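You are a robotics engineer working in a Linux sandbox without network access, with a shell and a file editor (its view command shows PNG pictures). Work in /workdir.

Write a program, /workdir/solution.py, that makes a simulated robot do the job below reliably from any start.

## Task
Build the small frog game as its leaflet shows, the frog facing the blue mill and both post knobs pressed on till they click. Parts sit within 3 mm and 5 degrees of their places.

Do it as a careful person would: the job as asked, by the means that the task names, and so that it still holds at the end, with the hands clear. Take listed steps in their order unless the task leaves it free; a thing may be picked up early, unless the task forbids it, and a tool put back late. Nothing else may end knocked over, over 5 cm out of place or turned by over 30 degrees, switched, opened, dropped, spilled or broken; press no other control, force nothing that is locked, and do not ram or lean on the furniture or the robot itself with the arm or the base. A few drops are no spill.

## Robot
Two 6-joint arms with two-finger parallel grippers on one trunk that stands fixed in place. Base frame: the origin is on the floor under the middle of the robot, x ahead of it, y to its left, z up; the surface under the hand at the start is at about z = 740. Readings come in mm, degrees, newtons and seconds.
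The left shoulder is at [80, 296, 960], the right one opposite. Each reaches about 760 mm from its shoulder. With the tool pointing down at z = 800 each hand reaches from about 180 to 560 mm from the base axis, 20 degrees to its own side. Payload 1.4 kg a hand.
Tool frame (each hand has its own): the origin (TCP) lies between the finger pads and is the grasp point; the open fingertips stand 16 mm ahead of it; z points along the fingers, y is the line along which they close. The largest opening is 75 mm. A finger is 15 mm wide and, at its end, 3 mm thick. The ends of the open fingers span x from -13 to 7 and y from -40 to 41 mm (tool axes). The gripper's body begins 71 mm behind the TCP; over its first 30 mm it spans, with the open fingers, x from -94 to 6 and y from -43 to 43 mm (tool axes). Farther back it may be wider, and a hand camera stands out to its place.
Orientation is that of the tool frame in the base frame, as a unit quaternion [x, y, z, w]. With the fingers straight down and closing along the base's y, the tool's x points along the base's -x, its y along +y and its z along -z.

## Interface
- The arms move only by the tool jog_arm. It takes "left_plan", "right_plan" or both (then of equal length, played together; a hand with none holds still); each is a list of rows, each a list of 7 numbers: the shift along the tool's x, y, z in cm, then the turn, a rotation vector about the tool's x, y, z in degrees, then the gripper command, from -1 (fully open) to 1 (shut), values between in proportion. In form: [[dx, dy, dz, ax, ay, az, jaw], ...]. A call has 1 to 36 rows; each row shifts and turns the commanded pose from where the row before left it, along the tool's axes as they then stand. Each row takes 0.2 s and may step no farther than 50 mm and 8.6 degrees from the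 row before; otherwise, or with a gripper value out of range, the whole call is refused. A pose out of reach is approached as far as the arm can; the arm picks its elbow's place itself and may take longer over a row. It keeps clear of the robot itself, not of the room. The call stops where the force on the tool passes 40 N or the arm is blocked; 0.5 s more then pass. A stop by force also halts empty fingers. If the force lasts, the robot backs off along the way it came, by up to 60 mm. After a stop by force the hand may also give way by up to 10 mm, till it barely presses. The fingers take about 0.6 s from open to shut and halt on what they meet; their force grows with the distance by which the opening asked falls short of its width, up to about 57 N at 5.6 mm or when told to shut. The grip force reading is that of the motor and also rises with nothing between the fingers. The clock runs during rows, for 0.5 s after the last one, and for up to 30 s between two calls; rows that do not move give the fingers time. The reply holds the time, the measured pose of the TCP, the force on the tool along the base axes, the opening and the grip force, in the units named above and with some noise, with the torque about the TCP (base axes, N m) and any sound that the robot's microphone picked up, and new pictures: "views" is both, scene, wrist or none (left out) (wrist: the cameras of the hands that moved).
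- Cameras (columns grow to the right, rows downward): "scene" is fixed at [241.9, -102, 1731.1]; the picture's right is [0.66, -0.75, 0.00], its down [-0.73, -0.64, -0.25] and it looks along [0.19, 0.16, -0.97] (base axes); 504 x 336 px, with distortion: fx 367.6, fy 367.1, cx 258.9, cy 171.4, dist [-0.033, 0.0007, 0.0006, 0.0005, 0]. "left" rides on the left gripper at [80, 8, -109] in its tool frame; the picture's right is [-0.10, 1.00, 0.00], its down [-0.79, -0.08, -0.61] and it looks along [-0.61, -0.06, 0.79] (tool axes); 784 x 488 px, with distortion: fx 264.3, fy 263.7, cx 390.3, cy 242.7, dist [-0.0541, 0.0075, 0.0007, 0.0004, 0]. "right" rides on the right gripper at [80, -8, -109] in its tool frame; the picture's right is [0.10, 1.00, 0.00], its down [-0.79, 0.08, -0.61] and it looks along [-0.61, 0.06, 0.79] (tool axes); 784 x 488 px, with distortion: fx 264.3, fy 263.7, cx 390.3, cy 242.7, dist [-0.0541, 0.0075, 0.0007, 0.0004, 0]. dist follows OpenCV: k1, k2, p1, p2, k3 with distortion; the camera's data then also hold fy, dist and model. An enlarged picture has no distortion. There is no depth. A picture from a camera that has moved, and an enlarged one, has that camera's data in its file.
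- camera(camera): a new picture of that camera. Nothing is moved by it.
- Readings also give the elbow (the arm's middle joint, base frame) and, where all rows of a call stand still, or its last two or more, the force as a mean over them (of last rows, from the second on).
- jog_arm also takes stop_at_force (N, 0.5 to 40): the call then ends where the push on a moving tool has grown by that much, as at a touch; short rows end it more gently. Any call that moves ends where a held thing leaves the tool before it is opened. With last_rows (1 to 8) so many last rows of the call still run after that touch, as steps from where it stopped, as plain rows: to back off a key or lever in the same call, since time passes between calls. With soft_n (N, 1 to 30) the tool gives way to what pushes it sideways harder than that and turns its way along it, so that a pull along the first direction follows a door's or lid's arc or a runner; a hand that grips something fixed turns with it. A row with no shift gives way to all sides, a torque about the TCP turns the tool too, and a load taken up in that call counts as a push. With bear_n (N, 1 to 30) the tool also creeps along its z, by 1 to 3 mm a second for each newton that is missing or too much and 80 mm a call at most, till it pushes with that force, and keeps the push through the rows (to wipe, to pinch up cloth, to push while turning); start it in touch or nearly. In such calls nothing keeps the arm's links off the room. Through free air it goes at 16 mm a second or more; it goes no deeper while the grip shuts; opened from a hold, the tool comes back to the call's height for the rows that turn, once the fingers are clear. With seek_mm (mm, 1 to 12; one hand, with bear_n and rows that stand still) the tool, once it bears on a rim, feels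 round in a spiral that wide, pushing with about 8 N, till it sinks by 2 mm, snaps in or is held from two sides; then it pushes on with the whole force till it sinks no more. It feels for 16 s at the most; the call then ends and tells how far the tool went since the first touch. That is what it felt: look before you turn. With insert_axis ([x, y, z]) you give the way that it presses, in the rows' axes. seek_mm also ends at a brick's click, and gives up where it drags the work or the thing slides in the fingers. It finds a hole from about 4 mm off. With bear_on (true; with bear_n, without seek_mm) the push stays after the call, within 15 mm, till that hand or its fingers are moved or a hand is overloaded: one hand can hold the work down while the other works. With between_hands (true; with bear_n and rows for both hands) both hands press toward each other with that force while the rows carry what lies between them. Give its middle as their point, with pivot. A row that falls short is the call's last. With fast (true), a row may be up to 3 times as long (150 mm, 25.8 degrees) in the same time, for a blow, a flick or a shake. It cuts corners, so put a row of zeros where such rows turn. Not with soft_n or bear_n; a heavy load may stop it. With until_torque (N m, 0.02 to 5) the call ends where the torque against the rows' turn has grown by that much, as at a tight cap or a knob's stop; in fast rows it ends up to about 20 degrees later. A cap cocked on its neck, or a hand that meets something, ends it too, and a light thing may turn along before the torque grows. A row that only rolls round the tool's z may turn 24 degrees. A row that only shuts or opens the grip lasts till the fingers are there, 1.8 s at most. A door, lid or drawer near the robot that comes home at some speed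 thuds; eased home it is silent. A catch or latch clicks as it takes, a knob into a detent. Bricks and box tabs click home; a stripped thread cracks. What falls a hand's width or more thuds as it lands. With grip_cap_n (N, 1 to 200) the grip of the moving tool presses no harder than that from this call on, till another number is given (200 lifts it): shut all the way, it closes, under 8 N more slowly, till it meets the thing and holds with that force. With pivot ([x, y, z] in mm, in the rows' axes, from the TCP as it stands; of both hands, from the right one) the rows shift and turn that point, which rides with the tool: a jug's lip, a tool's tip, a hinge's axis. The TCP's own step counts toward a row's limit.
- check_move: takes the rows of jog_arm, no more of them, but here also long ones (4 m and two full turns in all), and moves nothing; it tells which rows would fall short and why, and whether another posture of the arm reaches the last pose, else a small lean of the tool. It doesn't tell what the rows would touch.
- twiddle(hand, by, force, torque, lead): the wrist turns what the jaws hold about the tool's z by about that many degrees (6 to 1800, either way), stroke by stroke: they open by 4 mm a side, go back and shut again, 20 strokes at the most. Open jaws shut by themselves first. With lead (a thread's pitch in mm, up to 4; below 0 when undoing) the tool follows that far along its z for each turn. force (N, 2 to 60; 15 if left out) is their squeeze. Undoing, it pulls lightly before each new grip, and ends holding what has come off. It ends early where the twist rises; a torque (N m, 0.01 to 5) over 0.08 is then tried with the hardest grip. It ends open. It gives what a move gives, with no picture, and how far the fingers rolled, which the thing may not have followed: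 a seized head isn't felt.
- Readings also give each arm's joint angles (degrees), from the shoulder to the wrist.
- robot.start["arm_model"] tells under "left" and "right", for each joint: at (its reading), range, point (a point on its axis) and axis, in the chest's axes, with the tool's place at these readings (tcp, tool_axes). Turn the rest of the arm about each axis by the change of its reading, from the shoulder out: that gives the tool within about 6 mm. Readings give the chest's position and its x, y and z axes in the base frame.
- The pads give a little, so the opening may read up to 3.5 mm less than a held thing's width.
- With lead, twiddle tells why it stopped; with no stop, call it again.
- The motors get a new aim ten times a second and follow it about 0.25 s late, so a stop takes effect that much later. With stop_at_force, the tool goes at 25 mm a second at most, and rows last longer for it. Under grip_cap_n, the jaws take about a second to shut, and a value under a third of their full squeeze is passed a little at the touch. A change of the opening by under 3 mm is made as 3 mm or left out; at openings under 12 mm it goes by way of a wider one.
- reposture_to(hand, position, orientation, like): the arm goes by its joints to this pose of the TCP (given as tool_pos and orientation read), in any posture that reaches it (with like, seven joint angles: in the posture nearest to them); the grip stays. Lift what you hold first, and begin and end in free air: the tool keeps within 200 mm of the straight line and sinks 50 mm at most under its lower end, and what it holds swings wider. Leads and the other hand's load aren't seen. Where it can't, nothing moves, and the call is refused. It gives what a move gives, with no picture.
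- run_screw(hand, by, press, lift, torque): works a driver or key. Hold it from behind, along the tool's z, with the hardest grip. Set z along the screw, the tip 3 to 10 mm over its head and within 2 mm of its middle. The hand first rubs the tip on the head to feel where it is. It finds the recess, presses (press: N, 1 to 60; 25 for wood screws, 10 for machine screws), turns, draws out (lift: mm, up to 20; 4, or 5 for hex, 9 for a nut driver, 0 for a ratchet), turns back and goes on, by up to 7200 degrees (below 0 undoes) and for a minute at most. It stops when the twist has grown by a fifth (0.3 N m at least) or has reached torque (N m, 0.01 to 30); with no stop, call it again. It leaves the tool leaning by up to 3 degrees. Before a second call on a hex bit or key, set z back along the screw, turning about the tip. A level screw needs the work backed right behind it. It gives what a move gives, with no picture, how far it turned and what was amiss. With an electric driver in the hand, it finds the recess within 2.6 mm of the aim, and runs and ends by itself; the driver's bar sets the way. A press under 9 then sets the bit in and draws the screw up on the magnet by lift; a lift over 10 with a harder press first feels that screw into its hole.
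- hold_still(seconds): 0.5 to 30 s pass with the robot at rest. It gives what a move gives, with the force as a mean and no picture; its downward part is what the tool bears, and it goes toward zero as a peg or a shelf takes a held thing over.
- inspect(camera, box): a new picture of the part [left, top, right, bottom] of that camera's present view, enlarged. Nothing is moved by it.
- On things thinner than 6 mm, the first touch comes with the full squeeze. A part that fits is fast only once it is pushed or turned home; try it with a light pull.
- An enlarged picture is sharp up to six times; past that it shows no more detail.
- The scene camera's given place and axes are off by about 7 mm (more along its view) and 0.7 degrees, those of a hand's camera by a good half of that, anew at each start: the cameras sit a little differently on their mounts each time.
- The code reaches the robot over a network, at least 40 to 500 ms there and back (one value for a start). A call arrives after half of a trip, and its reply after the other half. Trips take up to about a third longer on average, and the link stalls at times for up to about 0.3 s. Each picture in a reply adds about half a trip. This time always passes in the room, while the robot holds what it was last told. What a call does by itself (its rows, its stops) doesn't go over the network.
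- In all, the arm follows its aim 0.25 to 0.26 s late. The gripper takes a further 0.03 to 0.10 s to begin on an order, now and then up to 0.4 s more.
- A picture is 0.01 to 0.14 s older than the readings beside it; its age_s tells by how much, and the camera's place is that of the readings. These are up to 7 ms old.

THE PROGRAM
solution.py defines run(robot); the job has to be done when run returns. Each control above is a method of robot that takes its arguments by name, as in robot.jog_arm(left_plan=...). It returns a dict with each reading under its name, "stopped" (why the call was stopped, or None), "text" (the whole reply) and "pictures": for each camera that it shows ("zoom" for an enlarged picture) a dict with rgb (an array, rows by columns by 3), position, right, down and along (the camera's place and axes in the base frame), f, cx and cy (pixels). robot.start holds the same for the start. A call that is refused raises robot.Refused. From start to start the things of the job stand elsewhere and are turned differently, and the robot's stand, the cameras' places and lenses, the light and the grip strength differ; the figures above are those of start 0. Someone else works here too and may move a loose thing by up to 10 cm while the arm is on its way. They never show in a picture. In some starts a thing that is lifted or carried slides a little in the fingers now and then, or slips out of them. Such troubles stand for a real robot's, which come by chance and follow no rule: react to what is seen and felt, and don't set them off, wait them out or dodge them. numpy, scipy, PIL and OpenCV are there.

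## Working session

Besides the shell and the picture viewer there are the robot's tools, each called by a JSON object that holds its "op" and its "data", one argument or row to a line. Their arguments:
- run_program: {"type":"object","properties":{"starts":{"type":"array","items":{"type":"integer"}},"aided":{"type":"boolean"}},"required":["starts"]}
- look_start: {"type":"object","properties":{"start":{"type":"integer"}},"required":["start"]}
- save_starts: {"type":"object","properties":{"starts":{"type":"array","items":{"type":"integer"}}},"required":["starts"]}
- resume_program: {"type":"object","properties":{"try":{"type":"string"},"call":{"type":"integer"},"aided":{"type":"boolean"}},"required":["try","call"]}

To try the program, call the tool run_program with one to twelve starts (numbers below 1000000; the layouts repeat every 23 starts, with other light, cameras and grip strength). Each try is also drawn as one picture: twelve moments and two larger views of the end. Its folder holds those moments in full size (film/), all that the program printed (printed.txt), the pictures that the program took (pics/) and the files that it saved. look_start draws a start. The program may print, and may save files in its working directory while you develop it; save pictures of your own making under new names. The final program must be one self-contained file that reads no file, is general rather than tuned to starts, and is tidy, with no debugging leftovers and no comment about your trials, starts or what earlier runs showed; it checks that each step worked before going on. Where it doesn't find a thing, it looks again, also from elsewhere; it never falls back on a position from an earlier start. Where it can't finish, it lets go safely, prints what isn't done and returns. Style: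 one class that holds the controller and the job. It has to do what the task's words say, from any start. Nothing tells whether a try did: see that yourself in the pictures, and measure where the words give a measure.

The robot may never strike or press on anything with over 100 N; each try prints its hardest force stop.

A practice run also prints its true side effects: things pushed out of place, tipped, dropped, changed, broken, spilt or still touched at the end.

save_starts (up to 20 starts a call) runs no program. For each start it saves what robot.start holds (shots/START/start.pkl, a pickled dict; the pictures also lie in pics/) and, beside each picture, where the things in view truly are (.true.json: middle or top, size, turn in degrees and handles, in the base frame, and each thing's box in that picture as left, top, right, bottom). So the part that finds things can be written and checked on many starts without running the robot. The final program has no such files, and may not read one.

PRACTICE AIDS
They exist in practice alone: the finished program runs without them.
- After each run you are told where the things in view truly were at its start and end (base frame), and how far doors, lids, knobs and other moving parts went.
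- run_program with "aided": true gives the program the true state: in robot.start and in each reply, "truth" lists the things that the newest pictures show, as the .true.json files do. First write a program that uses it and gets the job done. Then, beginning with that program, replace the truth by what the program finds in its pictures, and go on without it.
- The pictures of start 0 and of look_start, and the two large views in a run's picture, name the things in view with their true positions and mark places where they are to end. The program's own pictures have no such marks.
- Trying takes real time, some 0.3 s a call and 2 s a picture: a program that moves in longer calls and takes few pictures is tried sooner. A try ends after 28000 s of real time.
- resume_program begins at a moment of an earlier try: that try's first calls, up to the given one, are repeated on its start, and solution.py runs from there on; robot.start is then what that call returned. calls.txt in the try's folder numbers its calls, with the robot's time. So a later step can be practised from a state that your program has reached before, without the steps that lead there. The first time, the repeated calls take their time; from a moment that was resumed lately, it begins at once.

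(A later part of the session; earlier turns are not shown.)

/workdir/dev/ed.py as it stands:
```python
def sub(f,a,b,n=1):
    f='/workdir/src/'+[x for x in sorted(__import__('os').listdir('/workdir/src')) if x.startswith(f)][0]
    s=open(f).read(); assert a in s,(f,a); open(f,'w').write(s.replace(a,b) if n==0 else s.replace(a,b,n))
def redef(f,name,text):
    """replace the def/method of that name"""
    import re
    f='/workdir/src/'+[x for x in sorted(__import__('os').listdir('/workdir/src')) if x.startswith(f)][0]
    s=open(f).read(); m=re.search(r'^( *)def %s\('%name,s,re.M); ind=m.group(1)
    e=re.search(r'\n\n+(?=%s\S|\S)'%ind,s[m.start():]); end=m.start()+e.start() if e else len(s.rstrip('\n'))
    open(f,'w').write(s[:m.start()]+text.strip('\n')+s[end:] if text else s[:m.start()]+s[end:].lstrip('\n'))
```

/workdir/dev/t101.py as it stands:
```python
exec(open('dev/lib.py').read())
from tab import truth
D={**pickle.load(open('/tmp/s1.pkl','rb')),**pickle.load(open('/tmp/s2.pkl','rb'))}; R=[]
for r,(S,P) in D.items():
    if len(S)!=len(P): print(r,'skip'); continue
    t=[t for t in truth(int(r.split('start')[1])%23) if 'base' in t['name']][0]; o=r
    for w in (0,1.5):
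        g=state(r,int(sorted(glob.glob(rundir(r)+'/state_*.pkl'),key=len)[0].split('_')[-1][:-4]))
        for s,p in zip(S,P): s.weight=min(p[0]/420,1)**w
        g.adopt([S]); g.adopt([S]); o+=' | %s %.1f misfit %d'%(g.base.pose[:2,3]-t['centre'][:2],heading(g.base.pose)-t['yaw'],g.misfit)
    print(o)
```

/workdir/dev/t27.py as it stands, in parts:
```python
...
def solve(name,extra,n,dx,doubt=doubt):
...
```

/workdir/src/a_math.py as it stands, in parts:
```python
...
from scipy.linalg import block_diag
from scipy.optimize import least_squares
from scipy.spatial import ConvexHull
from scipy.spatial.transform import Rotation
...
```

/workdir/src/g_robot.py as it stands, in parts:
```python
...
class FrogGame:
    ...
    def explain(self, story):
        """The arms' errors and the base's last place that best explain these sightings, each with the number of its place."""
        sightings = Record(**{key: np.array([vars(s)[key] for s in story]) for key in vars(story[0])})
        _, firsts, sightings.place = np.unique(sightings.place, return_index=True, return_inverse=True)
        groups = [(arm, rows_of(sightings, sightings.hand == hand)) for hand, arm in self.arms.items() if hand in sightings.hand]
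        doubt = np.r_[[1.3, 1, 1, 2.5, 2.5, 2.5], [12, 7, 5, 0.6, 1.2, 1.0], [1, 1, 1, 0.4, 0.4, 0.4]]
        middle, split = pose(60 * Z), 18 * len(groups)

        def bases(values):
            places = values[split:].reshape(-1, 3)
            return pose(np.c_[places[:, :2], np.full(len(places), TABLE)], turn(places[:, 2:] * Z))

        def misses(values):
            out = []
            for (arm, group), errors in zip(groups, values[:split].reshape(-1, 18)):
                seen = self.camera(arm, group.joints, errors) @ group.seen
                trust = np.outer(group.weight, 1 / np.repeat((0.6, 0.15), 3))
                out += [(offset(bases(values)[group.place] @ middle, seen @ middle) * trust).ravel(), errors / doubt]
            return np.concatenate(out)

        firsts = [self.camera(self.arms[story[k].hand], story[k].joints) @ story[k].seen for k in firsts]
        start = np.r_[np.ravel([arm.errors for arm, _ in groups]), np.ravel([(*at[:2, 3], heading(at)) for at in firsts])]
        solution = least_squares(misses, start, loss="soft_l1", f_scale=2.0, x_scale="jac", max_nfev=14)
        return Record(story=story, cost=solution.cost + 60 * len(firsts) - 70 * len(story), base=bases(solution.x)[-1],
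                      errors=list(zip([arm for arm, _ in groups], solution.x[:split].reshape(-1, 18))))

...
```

```bash
cd /workdir && export OMP_NUM_THREADS=1; grep -n "least_squares" src/*.py; sed -n 1,34p src/a_math.py; sed -n 57,95p src/a_math.py; cat > /tmp/e.py <<'E'
exec(open('/workdir/dev/ed.py').read())
sub('a','from scipy.optimize import least_squares\n','')
s=open('/workdir/src/a_math.py').read().replace('\n\n\n\ndef','\n\n\ndef').rstrip('\n')
open('/workdir/src/a_math.py','w').write(s+'''


def minimised(misses, values):
    """The values that make the misses least, with those far beyond 2 counting less, and the cost that remains."""
    for _ in range(5):
        here = misses(values)
        slopes = np.stack([misses(values + step) - here for step in 0.01 * np.eye(len(values))], 1) / 0.01
        weights = np.ones_like(here)
        for _ in range(15):
            step = -np.linalg.solve(slopes.T * weights @ slopes, slopes.T @ (weights * here))
            weights = (1 + (here + slopes @ step) ** 2 / 4) ** -0.5
        values = values + step
        if np.abs(step).max() < 0.3:
            break
    return values, 4 * (np.sqrt(1 + misses(values) ** 2 / 4) - 1).sum()
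''')
sub('g','''        solution = least_squares(misses, start, loss="soft_l1", f_scale=2.0, x_scale="jac", max_nfev=14)
        return Record(story=story, cost=solution.cost + 60 * len(firsts) - 70 * len(story), base=bases(solution.x)[-1],
                      errors=list(zip([arm for arm, _ in groups], solution.x[:split].reshape(-1, 18))))''','''        values, cost = minimised(misses, start)
        return Record(story=story, cost=cost + 60 * len(firsts) - 70 * len(story), base=bases(values)[-1],
                      errors=list(zip([arm for arm, _ in groups], values[:split].reshape(-1, 18))))''')
E
python3 /tmp/e.py; sed -i 's/g.adopt(\[S\]); g.adopt(\[S\]);/g.adopt([S]);/' dev/t101.py; time python3 dev/t101.py
```

```text
src/a_math.py:15:from scipy.optimize import least_squares
src/g_robot.py:325:        solution = least_squares(misses, start, loss="soft_l1", f_scale=2.0, x_scale="jac", max_nfev=14)
"""Builds the small frog game in the leaflet's order.

Every part and the game's base are described by a model made of convex pieces. The hand cameras
fit these models to the edges in their pictures, which tells where the hand, the part in it and the
part's seat truly are. Lengths are in mm and angles in degrees; a pose is a 4 x 4 matrix.
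"""
import functools
import itertools
from types import SimpleNamespace as Record

import cv2
import numpy as np
from scipy import ndimage
from scipy.linalg import block_diag
from scipy.optimize import least_squares
from scipy.spatial import ConvexHull
from scipy.spatial.transform import Rotation

X, Y, Z = np.eye(3)


# ---------------------------------------------------------------- poses

def turn(vector):
    """Rotation matrix (or a stack of them) of a rotation vector in degrees."""
    return Rotation.from_rotvec(np.array(vector, float), degrees=True).as_matrix()


def turn_of(matrix):
    """Rotation vector in degrees of a rotation matrix or a pose."""
    axes = matrix[..., :3, :3]
    return Rotation.from_matrix(np.array(axes).reshape(-1, 3, 3)).as_rotvec(degrees=True).reshape(axes.shape[:-1])



def norm(v):
    return np.linalg.norm(v, axis=-1)


def unit(v):
    return v / np.maximum(norm(v), 1e-9)[..., None]


def offset(a, b):
    """Shift and turn that take pose a to pose b, in the outer axes, as six numbers."""
    return np.concatenate([b[..., :3, 3] - a[..., :3, 3],
                           turn_of(b[..., :3, :3] @ np.swapaxes(a[..., :3, :3], -1, -2))], -1)


def moved(m, step):
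    """The pose after a shift and a turn about its own origin, both in the outer axes."""
    step = np.asarray(step, float)
    return pose(m[..., :3, 3] + step[..., :3], turn(step[..., 3:]) @ m[..., :3, :3])


def apart(a, b):
    """Distance and angle between two poses."""
    step = offset(a, b)
    return norm(step[..., :3]), norm(step[..., 3:])


def between(a, b, shares):
    return moved(a, np.asarray(shares)[..., None] * offset(a, b))


def raised(m, height):
    return pose(height * Z) @ m



def heading(m):
    """The angle of the pose's x axis about the vertical."""
    return np.degrees(np.arctan2(m[1, 0], m[0, 0]))
046_start172 | [-11.39  -9.12] -0.7 misfit 50 | [-11.93  -8.81] -0.7 misfit 22
046_start174 | [3.37 6.83] 0.9 misfit 62 | [2.91 5.18] 0.7 misfit 32
046_start175 | [7.41 1.63] -0.5 misfit 83 | [6.46 4.53] -0.4 misfit 37
046_start176 | [1.1  1.93] 0.6 misfit 26 | [0.68 2.85] 0.6 misfit 19
046_start177 | [1.28 2.91] 0.5 misfit 24 | [1.39 2.71] 0.5 misfit 22
046_start179 | [ 2.41 -5.35] -0.7 misfit 27 | [ 2.41 -5.35] -0.7 misfit 27
046_start181 | [-7.64 -2.92] -0.0 misfit 35 | [-7.2 -1.1] 0.0 misfit 26
046_start183 | [-16.47  -5.68] -0.3 misfit 79 | [-17.39  -2.8 ] -0.1 misfit 50
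043_start138 | [12.22  5.18] 0.5 misfit 44 | [6.03 5.35] 0.6 misfit 18
043_start140 | [-1.25 -1.46] -0.3 misfit 27 | [-2.81 -3.18] -0.6 misfit 21
043_start146 | [-11.52  -0.6 ] 0.2 misfit 27 | [-12.44   0.41] 0.3 misfit 22
043_start151 | [2.76 6.54] 0.8 misfit 28 | [2.27 4.57] 0.6 misfit 19
043_start152 | [13.12 -1.48] -0.4 misfit 68 | [ 9.21 -0.45] -0.6 misfit 35
043_start156 | [ 1.07 -1.72] -0.2 misfit 72 | [ 0.8  -1.43] -0.2 misfit 36
043_start158 | [0.06 4.91] 0.6 misfit 38 | [-0.06  5.04] 0.6 misfit 31
043_start159 | [ 1.05 -0.63] -0.1 misfit 46 | [ 0.45 -0.42] -0.0 misfit 28
real	0m12.435s
user	0m12.348s
sys	0m0.076s
```

```bash
cd /workdir && export OMP_NUM_THREADS=1; cat dev/t72.py; python3 dev/t72.py 046_start181:544:606
```

```text
exec(open('/workdir/dev/lib.py').read())
ims=[]
for a in sys.argv[1:]:
    run,lo,hi=a.split(':'); S=shots(run)
    for i,d in enumerate(S):
        if d['dist'] is None and int(lo)<=d['call']<=int(hi): ims.append(drawn(d))
tiles(ims,6,(320,200))
```

View /workdir/pics/b.png

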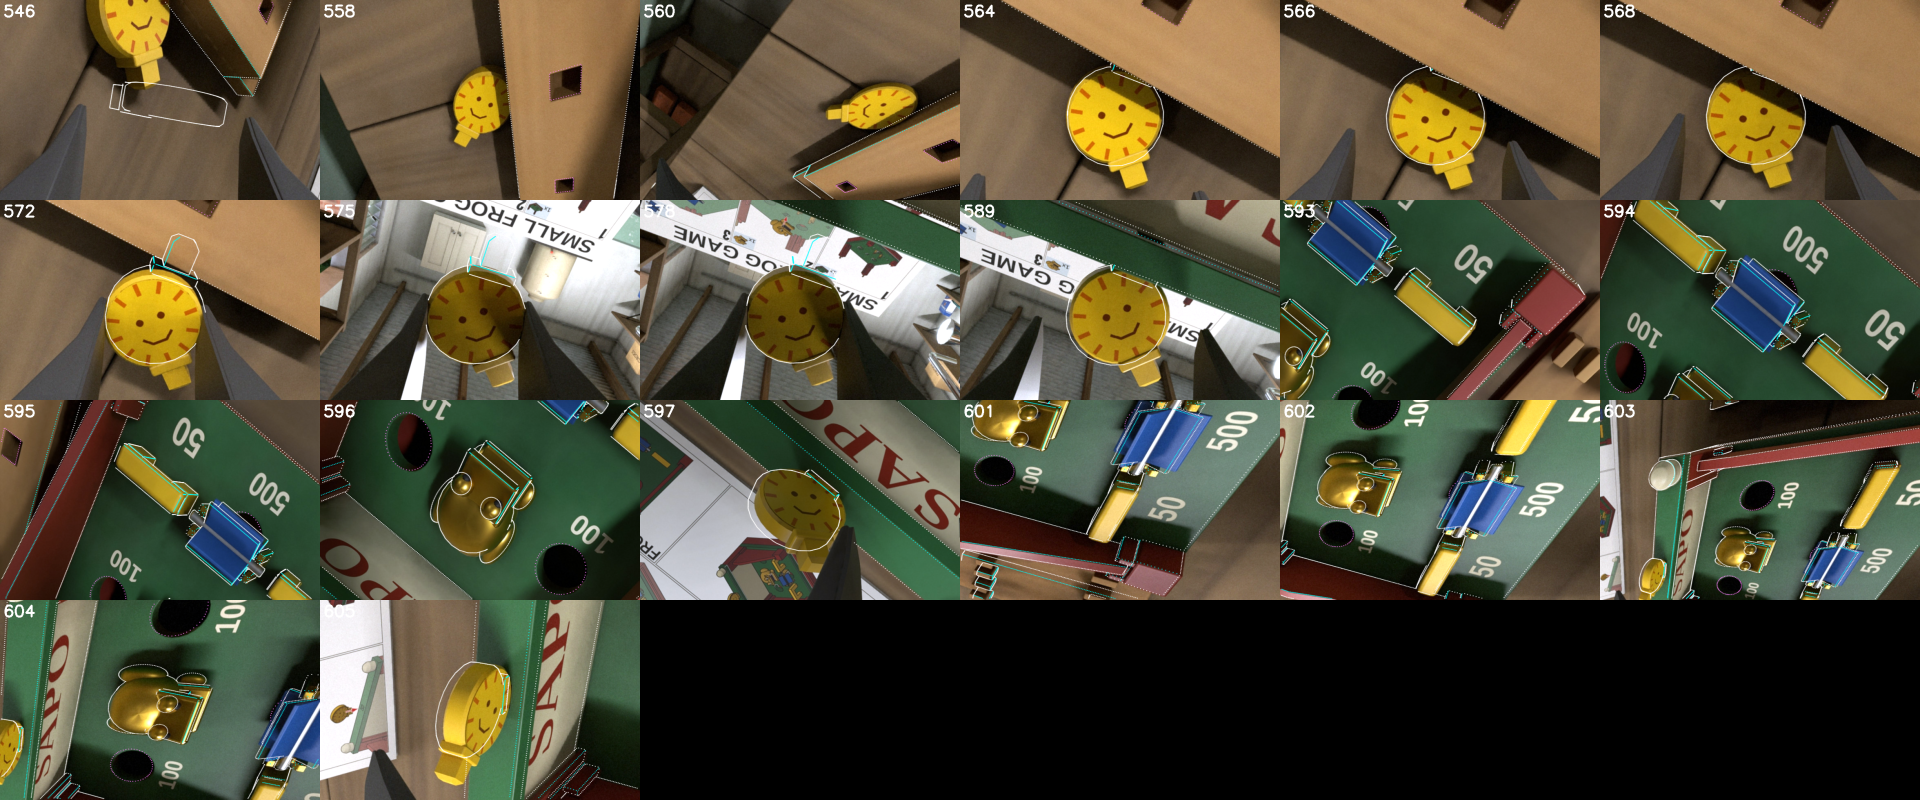

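```bash
cd /workdir && wc -l src/*.py && cat src/j_hands.py
```

```text
   108 src/a_math.py
   176 src/b_shapes.py
   245 src/c_kit.py
   198 src/d_vision.py
   131 src/e_arm.py
   269 src/f_find.py
   474 src/g_robot.py
   147 src/h_map.py
   183 src/i_plan.py
   423 src/j_hands.py
   106 src/k_job.py
     2 src/l_run.py
  2462 total
    # ------------------------------------------------------------ taking and putting

    def approach(self, arm, goal, gap=None):
        """Goes to where the goal can be looked at from a safe distance, with the fingers at that gap.

        Returns the view from there, and the base's pose as that view has it.
        """
        self.park(arm.other)
        if gap is not None and self.room_on(arm, arm.joints[None], gap)[0] > 12:
            self.set_gap(arm, gap)
            gap = None
        inward = unit((SHOULDER[arm.name] - goal[:3, 3]) * (1, 1, 0))
        stands = self.joints(arm, np.array([pose(up * Z + back * inward) @ goal for up, back in (
            (70, 15), (70, 45), (45, 10), (45, 35), (70, 80), (25, 5), (25, 25), (100, 120), (10, 10))]))
        stands = stands[leeway(arm.name, stands) > 2]
        stands = stands[self.room_on(arm, stands, gap) > 9] if len(stands) else stands
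        self.travel(arm, stands[0] if len(stands) else self.joints(arm, goal))
        if gap is not None:
            self.set_gap(arm, gap)
        view, before = self.see(arm), self.base.pose
        base = self.base_in(view) if self.base_shows(view) > 60 else None
        if self.base.pose is not before:
            raise Trouble("the base has been moved")
        return view, before if base is None else base

    def close_views(self, arm, thing, wide=None):
        """Views that show the part well from where the arm stands; a wide view from there may do."""
        if thing.model.radius < 50:
            return [self.zoom(arm, carry(thing.pose, thing.model.middle), thing.model.radius + 12)]
        return [wide or self.see(arm)]

    def confirm(self, thing, views, slack, least=0.17):
        """Refines the part's pose on the views, unless it is hidden in the last one.

        If that shows less than the least share of its outline, it is taken off the map. The shiny frog need not show as much.
        """
        model, sights = thing.model, [self.sight(view, thing) for view in views]
        if fit(model, thing.pose, sights[-1:], 0, STANDING).points < 30:
            return
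        starts = [thing.pose] + ([shifted_to_match(views[-1], model, thing.pose, slack * views[-1].focal[0] / 150)] if slack > 6 else [])
        result = best_fit(model, starts, sights, slack, STANDING, 800, True)
        if len(views) > 1 and result.share < 0.75 and not (thing.kind == "sun" and thing.pose[2, 2] > 0.95):
            result = unless_beaten(result, 1.15, model, [result.pose @ twin for twin in model.twins], sights, 5, STANDING, 800, True)
        last = fit(model, result.pose, sights[-1:], 1, STANDING)
        print("confirm", thing.kind, round(result.share, 2), round(last.share, 2), result.points, offset(thing.pose, result.pose))  # DEV
        if last.share < max(least, 0.5 * result.share) * (0.62 if thing.kind == "frog" else 1) and last.points > 25:
            self.lose(thing, "is not where it was")
        before, thing.pose = thing.pose, result.pose
        if max(np.array(apart(*(at @ pose(model.middle) for at in (before, thing.pose)))) / (12, 10)) > 1:
            raise Trouble("the %s does not lie as it seemed to" % thing.kind)

    def pick(self, move):
        """Grips the part and lifts it free."""
        arm, thing, grip = move.arm, move.thing, move.grip
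        thing.pose = move.start
        wide, _ = self.approach(arm, thing.pose @ grip.pose @ BACK, opening_for(grip.width))
        views = self.close_views(arm, thing, wide)
        self.confirm(thing, views, 9)
        self.travel(arm, self.joints(arm, thing.pose @ grip.pose @ BACK))
        views += self.close_views(arm, thing)
        self.confirm(thing, views, 6)
        goal = thing.pose @ grip.pose
        self.home_in(arm, goal @ pose(-16 * Z), goal[:3, 2], [0 * Z], 2.0)
        if thing.model.radius < 50:
            self.confirm(thing, views + self.close_views(arm, thing), 4)
            goal = thing.pose @ grip.pose
        self.home_in(arm, goal, goal[:3, 2], [0 * Z], 1.8)
        miss = apart(self.tool(arm), goal)[0]  # DEV
        at = inverse(self.tool(arm)) @ thing.pose
        self.set_gap(arm, 0)
        print("gripped", thing.kind, grip.width, arm.gap, round(miss, 1))  # DEV
        if arm.gap < (0.6 if thing.kind == "mill" else 3) or grip.square and not -2.2 - min(self.setbacks, 2) < arm.gap - grip.width < 6:
            self.set_gap(arm, opening_for(grip.width))
            self.glide(arm, [goal @ BACK])
            self.lose(thing, "was not between the fingers as it should be")
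        rise = self.rise(thing)
        arm.held, arm.grip, arm.width, thing.seat = thing, at, max(arm.gap + 2, grip.width * grip.square), None
        arm.guesses, arm.unsure = [squared(at, grip)] + [at] * ("board" not in thing.kind), not grip.square
        holder = next((other for other in self.things if other.kind == "board holder" and gap_between(thing, other) < 3), None)
        if holder and "board" in thing.kind and thing.pose[2, 2] > 0.95:
            self.unslot(arm, holder)
        elif not self.glide(arm, [raised(self.tool(arm), rise)]):
            raise Trouble("the %s does not come free" % thing.kind)
        self.check_grip(arm)

    def unslot(self, arm, holder):
        """Draws the held board out of its holder. If it jams so that the holder comes along, it is tried with another lean."""
        staying = [holder] + [thing for thing in self.loose("side board", "back board") if thing is not arm.held and gap_between(thing, holder) < 3]

        def support(view, height):
            """How well the view shows what is to stay at that height over its place."""
            world = self.sight(view, *staying)[2] + [(thing.model, raised(thing.pose, height)) for thing in staying]
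            results = [fit(model, at, [(view, view.camera, [other for other in world if other[1] is not at])], 7, (5, 5))
                       for model, at in world[-len(staying):]]
            return sum(result.score * result.share for result in results)

        tool = self.tool(arm)
        board = tool @ arm.guesses[0]
        inward = board[:3, 1] * (1 if board[:3, 1] @ (holder.pose[:3, 3] - board[:3, 3]) > 0 else -1)
        hinge = pose(carry(board, 9 * Z))
        for lean in (1.5, 4, -1.5):
            upright = hinge @ spin(unit(np.cross(Z, inward)) * (lean + np.degrees(np.arcsin(inward[2])))) @ inverse(hinge) @ tool
            if self.glide(arm, [upright, raised(upright, 30)]):
                view = self.see(arm)
                print("  unslot", lean, round(np.degrees(inward[2]), 1), round(support(view, 0)), round(support(view, 24)))  # DEV
                if support(view, 24) < 1.5 * support(view, 0) + 10:
                    return
            self.glide(arm, [upright], 4)
        raise Trouble("the %s does not come out of its holder" % self.let_go(arm).kind)

    def check_grip(self, arm, views=None):
        """Measures how the part lies in the hand: as it was taken, or slid or swung between the pads if that fits better.

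        The hand's own camera hardly sees such a slide: with it alone that has to fit far better, and leaves the arm unsure.
        A board always lies flat on the pads.
        """
        thing, model, tool = arm.held, arm.held.model, self.tool(arm)
        if arm.gap < np.clip(arm.width - 4, 0.5, 3.5):
            self.lose(thing, "has slipped out of the fingers")
        sights = [self.sight(view, thing) for view in views or self.close_views(arm, thing)]
        axes, middle, alone = block_diag(tool[:3, :3], tool[:3, :3]), pose(model.middle), len(sights) == 1
        askew = 0.4 if "board" in thing.kind else 2.5
        doubt, free = (axes @ np.diag(np.array([mm, 1.2, mm, askew, angle, askew]) ** -2) @ axes.T for mm, angle in ((2.5, 3), (5, 12)))
        steps = np.diag([2 if alone else 4, 2, 4, 4, 5, 3])[[True, True, not alone, askew > 1, not alone, askew > 1]]
        if askew < 1 and not alone:
            steps = np.vstack([steps, [(x, 0, 8, 0, 0, 0) for x in (-6, 0, 6)]])
        pads, how = tool @ PADS, (sights, 3, doubt, 900, True)
        taken = best_fit(model, tool @ np.array(arm.guesses + [arm.grip] * (not alone)), *how)
        taken = hopped(taken, pads, steps, model, *how)
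        starts = [tool @ arm.grip] if arm.unsure else []
        if taken.share < 0.7:
            ray = unit(carry(taken.pose, model.middle) - sights[-1][1][:3, 3])
            depths = (-5, 0, 5) if model.radius < 50 else (0,)
            starts += [pose(mm * ray) @ pads @ spin(angle * Y) @ inverse(pads) @ taken.pose for mm in depths for angle in (-14, -7, 0, 7, 14)]
            starts += [taken.pose @ twin for twin in model.twins]
        if taken.share < 0.5:
            swings = (12, 26) if model.radius > 50 and alone else (12, 26, 42, 60)
            slips = [spin(side * angle * Y) for angle in swings for side in (1, -1)] + list(pose(7 * np.array([0 * X, X, -X, Z])))
            starts.append(best_fit(model, pads @ np.array(slips) @ inverse(PADS) @ arm.guesses[0], sights, 7, free, 400, True).pose)
        best = unless_beaten(taken, 1.25 if alone else 1.1, model, starts, *how)
        if best is not taken and not alone:
            best = hopped(best, pads, steps, model, *how)
        result = taken if alone and best.score * best.share < 2 * taken.score * taken.share else best
        print("  in hand", round(result.share, 2), result.points, offset(arm.grip @ middle, inverse(tool) @ result.pose @ middle), len(sights), *([] if best is taken else ["taken", round(taken.share, 2), taken.points, "other", round(best.share, 2), best.points, offset(inverse(tool) @ taken.pose @ middle, inverse(tool) @ best.pose @ middle)]))  # DEV
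        arm.grip, thing.pose = inverse(tool) @ result.pose, result.pose
        arm.unsure |= best is not taken
        if not alone:
            arm.guesses = [arm.grip]

    def height(self, thing, goal):
        return (carry(thing.pose, thing.model.middle) - carry(goal, thing.model.middle))[2]

    def lower(self, arm, goal, height, step=3.0):
        """Aims the held part at so many mm over its goal; tells how high over it it has come."""
        self.glide(arm, [raised(goal, height) @ inverse(arm.grip)], step)
        return self.height(arm.held, goal)

    def wiggle(self, arm, goal, height, circles):
        """Leads the held part, which bears on something, round circles so wide till it has sunk to that height over its goal.

        Tells how high over the goal it then is; infinitely, if it has come down beside it.
        """
        thing, middle = arm.held, pose(arm.held.model.middle)
        miss = offset(thing.pose @ middle, goal @ middle)
        for circle in circles:
            if -miss[2] < height or self.clicked or norm(miss[3:]) > 6 or arm.force[2] > 25 or arm.adrift:
                break
            step = np.r_[np.clip(0.7 * miss[:2], -2, 2), -1.5, np.clip(0.5 * miss[3:], -1, 1)]
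            self.nudge(arm, step, carry(arm.grip, thing.model.middle), circle)
            miss = offset(thing.pose @ middle, goal @ middle)
            print("  wiggle", circle, -miss, arm.force, self.clicked)  # DEV
        return -miss[2] if norm(miss[:2]) < 8 else np.inf

    def press(self, arm, seat):
        """Presses the held knob straight down, harder and harder, till it clicks."""
        rest = arm.joints
        give = yielding(arm.name, self.tool(arm), carry(arm.held.pose, arm.held.model.middle), -Z)
        try:
            for newtons in range(3, 43, 3):
                if self.clicked or arm.adrift or apart(self.tool(arm), self.tool(arm, rest))[1] > 7:
                    break
                self.play(arm, rest + np.outer((newtons - 1.5, newtons), give))
                print("  press", newtons, offset(self.tool(arm, rest), self.tool(arm)), arm.force, self.clicked)  # DEV
        finally:
            if self.clicked:
                self.pressed.add(seat)

    def let_go(self, arm):
        """Eases the grip where the part stands, opens at first only so far that it can settle, and backs off from it."""
        self.relax(arm)
        thing, arm.held = arm.held, None
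        for gap in (0, arm.width + 4.5):
            self.set_gap(arm, gap, 3)
        tools = self.tool(arm) @ pose(np.outer((0, 0.5, 1), BACK[:3, 3]))
        gaps = [opening_for(arm.width, spare) for spare in SPARE]
        self.set_gap(arm, max(gaps, key=lambda gap: round(min(2, *self.hand_room(tools, gap, self.others(thing))))))
        self.glide(arm, [self.tool(arm) @ BACK])
        return thing

    def set_down(self, move):
        """Puts the held part on the table."""
        arm, goal = move.arm, move.goal
        self.approach(arm, raised(goal, 25) @ inverse(arm.grip))
        self.travel(arm, self.joints(arm, raised(goal, 25) @ inverse(arm.grip)))
        self.check_grip(arm)
        self.home_in(arm, raised(goal, 8) @ inverse(arm.grip), -Z, carry(arm.grip, arm.held.model.corners), 2.0)
        height = self.lower(arm, goal, 3)
        for aim in np.arange(0.5, -10, -2.5):
            before, height = height, self.lower(arm, goal, aim)
            print("down", aim, round(height, 1), arm.force)  # DEV
            if aim < 0 and before - height < 1 and aim + 1.5 < height < 4 - aim / 2:
                break
        print("  lean", np.degrees(arm.held.pose[2, :2] - goal[2, :2]))  # DEV
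        thing = self.let_go(arm)
        self.confirm(thing, self.close_views(arm, thing), 7, 0.45)
        thing.pose = settled(thing.model, thing.pose)

    def watch(self, arm):
        """Takes the other arm to where it sees the base and, from the side, the held part. Returns that arm, or None."""
        other, thing = arm.other, arm.held
        joints = self.lookouts(other)
        points = np.vstack([carry(thing.pose, thing.model.corners), carry(self.base.pose, np.c_[square(0, 0, 180), [DECK] * 4])])
        quality, ways = self.seen_from(other, joints, points)
        gains = quality.mean(1) * ramp(np.abs(ways[:, :-4].mean(1) @ self.tool(arm)[:3, 1]), 0.2, 0.6)
        for lower in (0, thing.model.lift + HOVER):
            gains *= room_between({other.name: joints, arm.name: self.joints(arm, raised(self.tool(arm), -lower))}) > 45
        best, back = np.argsort(-gains)[:30], inverse(self.tool(arm))
        for k in best:
            eye = self.camera(other, joints[k])[:3, 3]
            gains[k] *= 1 - hidden(gripper(round(arm.gap)), carry(back, eye), carry(back @ thing.pose, thing.model.skin[::9])).mean()
        gains[best] *= self.room_on(other, joints[best]) > 15
        k = best[gains[best].argmax()]
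        print("watch", round(gains[k], 2), self.camera(other, joints[k])[:3, 3])  # DEV
        if gains[k] < 0.1 or self.route(other, joints[k]) is None:
            return None
        self.travel(other, joints[k])
        return other

    def sight_base(self, arm, thing, watcher, expected):
        """The base's pose as the arm's camera has it, most exactly near the part, and the views that show the part best.

        Where the hand hides most of the base, what shows has to bear out the expected pose.
        """
        wide = self.see(arm)
        close = self.close_views(arm, thing, wide)
        found = self.base_in(wide)
        model, sights = self.built([wide] + [view for view in close if view is not wide])
        if found is not None and self.base_shows(wide) > 70:
            result = fit(model, found, sights, 2, (3, 1), 1500, True)
        else:
            result = fit(model, expected, sights, 4, (2, 0.4), 1500, True)
            print("  little base", found is None, self.base_shows(wide), round(result.share, 2), result.points, offset(expected, result.pose))  # DEV
            if result.share < 0.2:
                raise Trouble("the base is not in sight")
        side = watcher and self.see(watcher)
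        seen = side and self.find_base(side)
        if seen is not None:
            close = [tied(view, seen, result.pose) for view in self.close_views(watcher, thing, side)] + close
        return result.pose, close

    def seat(self, move):
        """Lines the held part up over its seat and lowers it into it. A side board comes up to the tall post from the front."""
        arm, thing, model = move.arm, move.thing, move.thing.model

        def hover(base, more=0):
            return raised(base @ move.goal, model.lift + HOVER + more) @ inverse(arm.grip)

        def off_line(base):
            return norm((carry(thing.pose, feet) - carry(base @ move.goal, feet))[:, :2]).max()

        fronts = [pose(-mm * Y) for mm in ((14, 9, 5) if thing.kind == "side board" else ())]
        front = next((at for at in fronts if leeway(arm.name, self.joints(arm, hover(self.base.pose @ at, 3))) > 1), np.eye(4))
        wide, seen = self.approach(arm, hover(self.base.pose @ front, 3))
        self.check_grip(arm, self.close_views(arm, thing, wide))
        self.travel(arm, self.joints(arm, hover(seen @ front, 3)))
        heights = carry(move.goal, model.corners)[:, 2]
        feet, watcher = model.corners[heights < heights.min() + 14], None
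        for shift in [0 * X, 0 * X] + list(self.random.permutation([1.5 * X, -1.5 * X, 1.5 * Y, -1.5 * Y])[:2]):
            for _ in range(3):
                watcher = watcher or (self.watch(arm) if "board" in thing.kind or arm.unsure else None)
                seen, views = self.sight_base(arm, thing, watcher, seen)
                base = seen @ pose(shift)
                self.check_grip(arm, views)
                miss = off_line(base)
                print("hover", thing.kind, offset(base @ move.goal, thing.pose), round(miss, 2))  # DEV
                if miss > 0.9:
                    self.home_in(arm, hover(base), -Z, carry(arm.grip, feet), 0.8)
                if miss < 3.5:
                    break
            if off_line(base) < 5 and self.insert(arm, base @ move.goal, move.seat):
                self.let_go(arm)
                thing.pose, thing.seat = self.base.pose @ move.goal, move.seat
                return self.check_seat(arm, thing, watcher, seen)
            self.glide(arm, [hover(base, 3)])
            arm.unsure = True
        raise Trouble("the %s does not go into its place" % thing.kind)

    def insert(self, arm, goal, seat):
        """Lowers the held part into its seat, wiggling it where it catches; a knob is pressed on till it clicks.

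        Tells whether it is home. A board may be left to slide down the last bit.
        """
        kind, entered = arm.held.kind, arm.held.model.lift - 5
        self.clicked = False
        self.lower(arm, goal, entered - 4, 2.0)
        print("entered", offset(goal, arm.held.pose), arm.force)  # DEV
        if self.wiggle(arm, goal, entered, (4, 6, 7) if kind == "knob" else (4, 7, 10, 13)) > entered:
            return False
        self.lower(arm, goal, -3, 4.0)
        print("lowered", offset(goal, arm.held.pose), arm.force)  # DEV
        if kind != "knob":
            return self.wiggle(arm, goal, 1.2, (4, 6, 8, 8)) < (6 if "board" in kind else 2.5)
        if self.wiggle(arm, goal, 2.5, (3, 5)) < 4:
            self.press(arm, seat)
        return seat in self.pressed

    def sits(self, thing, views):
        """The seated part's fit to the views, and whether that shows it well in its place. The mill is free to turn."""
        model, sights, middle = thing.model, [self.sight(view, thing) for view in views], pose(thing.model.middle)
        turns = spin(np.outer((0, 22, 45, 68) if thing.kind == "mill" else (0,), X))
        result = best_fit(model, thing.pose @ middle @ turns @ inverse(middle), sights, 4, (3, 4), 900)
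        if result.share < 0.45:
            lifted = best_fit(model, [raised(thing.pose, model.lift * share) for share in (0.5, 1)], sights, 6, (6, 8), 900)
            result = lifted if lifted.score > 1.3 * result.score else result
        result.well = result.share > 0.25 and in_place(thing.kind, result.pose, thing.pose)
        print("sits", thing.kind, result.well, round(result.share, 2), result.points, offset(thing.pose @ middle, result.pose @ middle))  # DEV
        return result

    def check_seat(self, arm, thing, watcher, base):
        """Makes sure by sight that the part just let go sits in its place."""
        try:
            base, views = self.sight_base(arm, thing, watcher, base)
            well = self.sits(thing, [tied(view, base, self.base.pose) for view in views]).well
        except Trouble:
            well = False
        if not well:
            self.verify([thing])

    def locked(self, thing):
        """Whether the seated part has clicked on or lies under another."""
        over = {"knob": "knob", "rail": "knob", "back board": "rail"}.get(thing.kind)
        return any(other.kind == over and other.seat is not None for other in self.things)

    def verify(self, things):
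        """Looks at these seated parts from two sides. One that is out of its place is loose again, or lost."""
        things = [thing for thing in things if not self.locked(thing)]
        tops = [carry(thing.pose, thing.model.middle) + (thing.model.middle[2] + 3) * Z for thing in things]
        views = [[] for _ in things]
        for arm, quality in self.tour(np.array(tops), 2, most=4) if things else ():
            wide = self.see(arm)
            base = self.base_in(wide)
            for thing, seen in itertools.compress(zip(things, views), (quality > 0.15) & (base is not None)):
                seen += [tied(view, base, self.base.pose) for view in self.close_views(arm, thing, wide)]
        for thing, seen in zip(things, views):
            result = self.sits(thing, seen) if seen else None
            if result and result.points > 40 and not result.well:
                if result.share < 0.25:
                    self.lose(thing, "is not in its place")
                thing.pose, thing.seat = result.pose, None
                raise Trouble("the %s does not sit right" % thing.kind)

    def stroke_for(self, goal):
        """How best to draw the base toward the robot and its goal, with the shut fingertips in a round hole of the deck.

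        Returns the arm, its tool's pose on the base and the stroke's length, which is to turn the base by no more than 5 degrees.
        """
        options = []
        for hole, arm in itertools.product(ROUND_HOLES, self.arms.values()):
            here, there = (carry(at, (*hole, DECK)) for at in (self.base.pose, goal))
            lever = here[1] - self.base.pose[1, 3]
            leeway_left = 5 - np.sign(lever) * offset(goal, self.base.pose)[5]
            length = min(here[0] - there[0], np.radians(leeway_left) * (110 ** 2 + lever ** 2) / max(abs(lever), 12))
            tools = pose(here - 12 * Z, TURNS[TURNS[:, 2, 2] < -0.85]) @ pose(-15.5 * Z)
            costs = sum(ease(arm.name, arm.errors, pose(-mm * X) @ tools, 40) for mm in (0, length)) + 8 * tools[:, 2, 2] - length / 3
            good = np.isfinite(costs) & (length > 4)
            if good.any():
                rooms = np.minimum(self.hand_room(raised(tools[good], 22), 0, self.things), 6 + self.hand_room(tools[good], 0, self.others(self.base)))
                options += [(cost, arm, tool, length) for cost, tool, room in zip(costs[good], tools[good], rooms) if room > 8]
        if not options:
            raise Trouble("no hand can get hold of the base")
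        _, arm, tool, length = min(options, key=lambda option: option[0])
        return arm, inverse(self.base.pose) @ tool, length

    def drag(self, arm, length):
        """Draws the tool toward the robot against a steady load, by adding to the motors' aim what they lag."""
        start = self.tool(arm)
        give, extra = yielding(arm.name, start, start[:3, 3], -X), np.zeros(6)
        for _ in range(14 + int(length / 4)):
            done = start[0, 3] - self.tool(arm)[0, 3]
            print("pull", round(done, 1), offset(start, self.tool(arm)), arm.force)  # DEV
            if done > length - 2 or arm.adrift or arm.force[0] > 22:
                break
            wanted = self.joints(arm, pose(-min(done + 8, length + 2) * X) @ start)
            self.play(arm, [wanted + extra])
            stuck = start[0, 3] - self.tool(arm)[0, 3] < done + 2
            extra += 0.7 * (wanted - arm.joints) + 0.8 * stuck * give
        self.relax(arm)

    def pull_base(self, length):
        """Draws the base so much nearer, stroke by stroke."""
        goal = pose(-length * X) @ self.base.pose
        for _ in range(3 + length // 12):
            arm, hook, stroke = self.stroke_for(goal)
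            self.approach(arm, raised(self.base.pose @ hook, 34), 0)
            self.travel(arm, self.joints(arm, raised(self.base.pose @ hook, 34)))
            start = self.base_in(self.see(arm))
            if start is None:
                raise Trouble("the base is not in sight")
            self.home_in(arm, raised(start @ hook, 17), -Z, [0 * Z], 2)
            self.glide(arm, [start @ hook], 5)
            self.drag(arm, stroke + 11)
            self.glide(arm, [pose(6 * X) @ self.tool(arm), pose(6 * X + 34 * Z) @ self.tool(arm)])
            before = self.base.pose
            self.move_base(pose(-0.7 * stroke * X) @ before)
            end = self.find_base(self.see(arm))
            if end is None:
                raise Trouble("the base is not in sight")
            self.move_base(levelled(end @ inverse(start) @ before))
            self.pulled += before[0, 3] - self.base.pose[0, 3]
            print("stroke", arm.name, round(stroke), offset(before, self.base.pose), offset(goal, self.base.pose))  # DEV
            if self.base.pose[0, 3] < goal[0, 3] + 8:
                return
        raise Trouble("the base does not come nearer")
```

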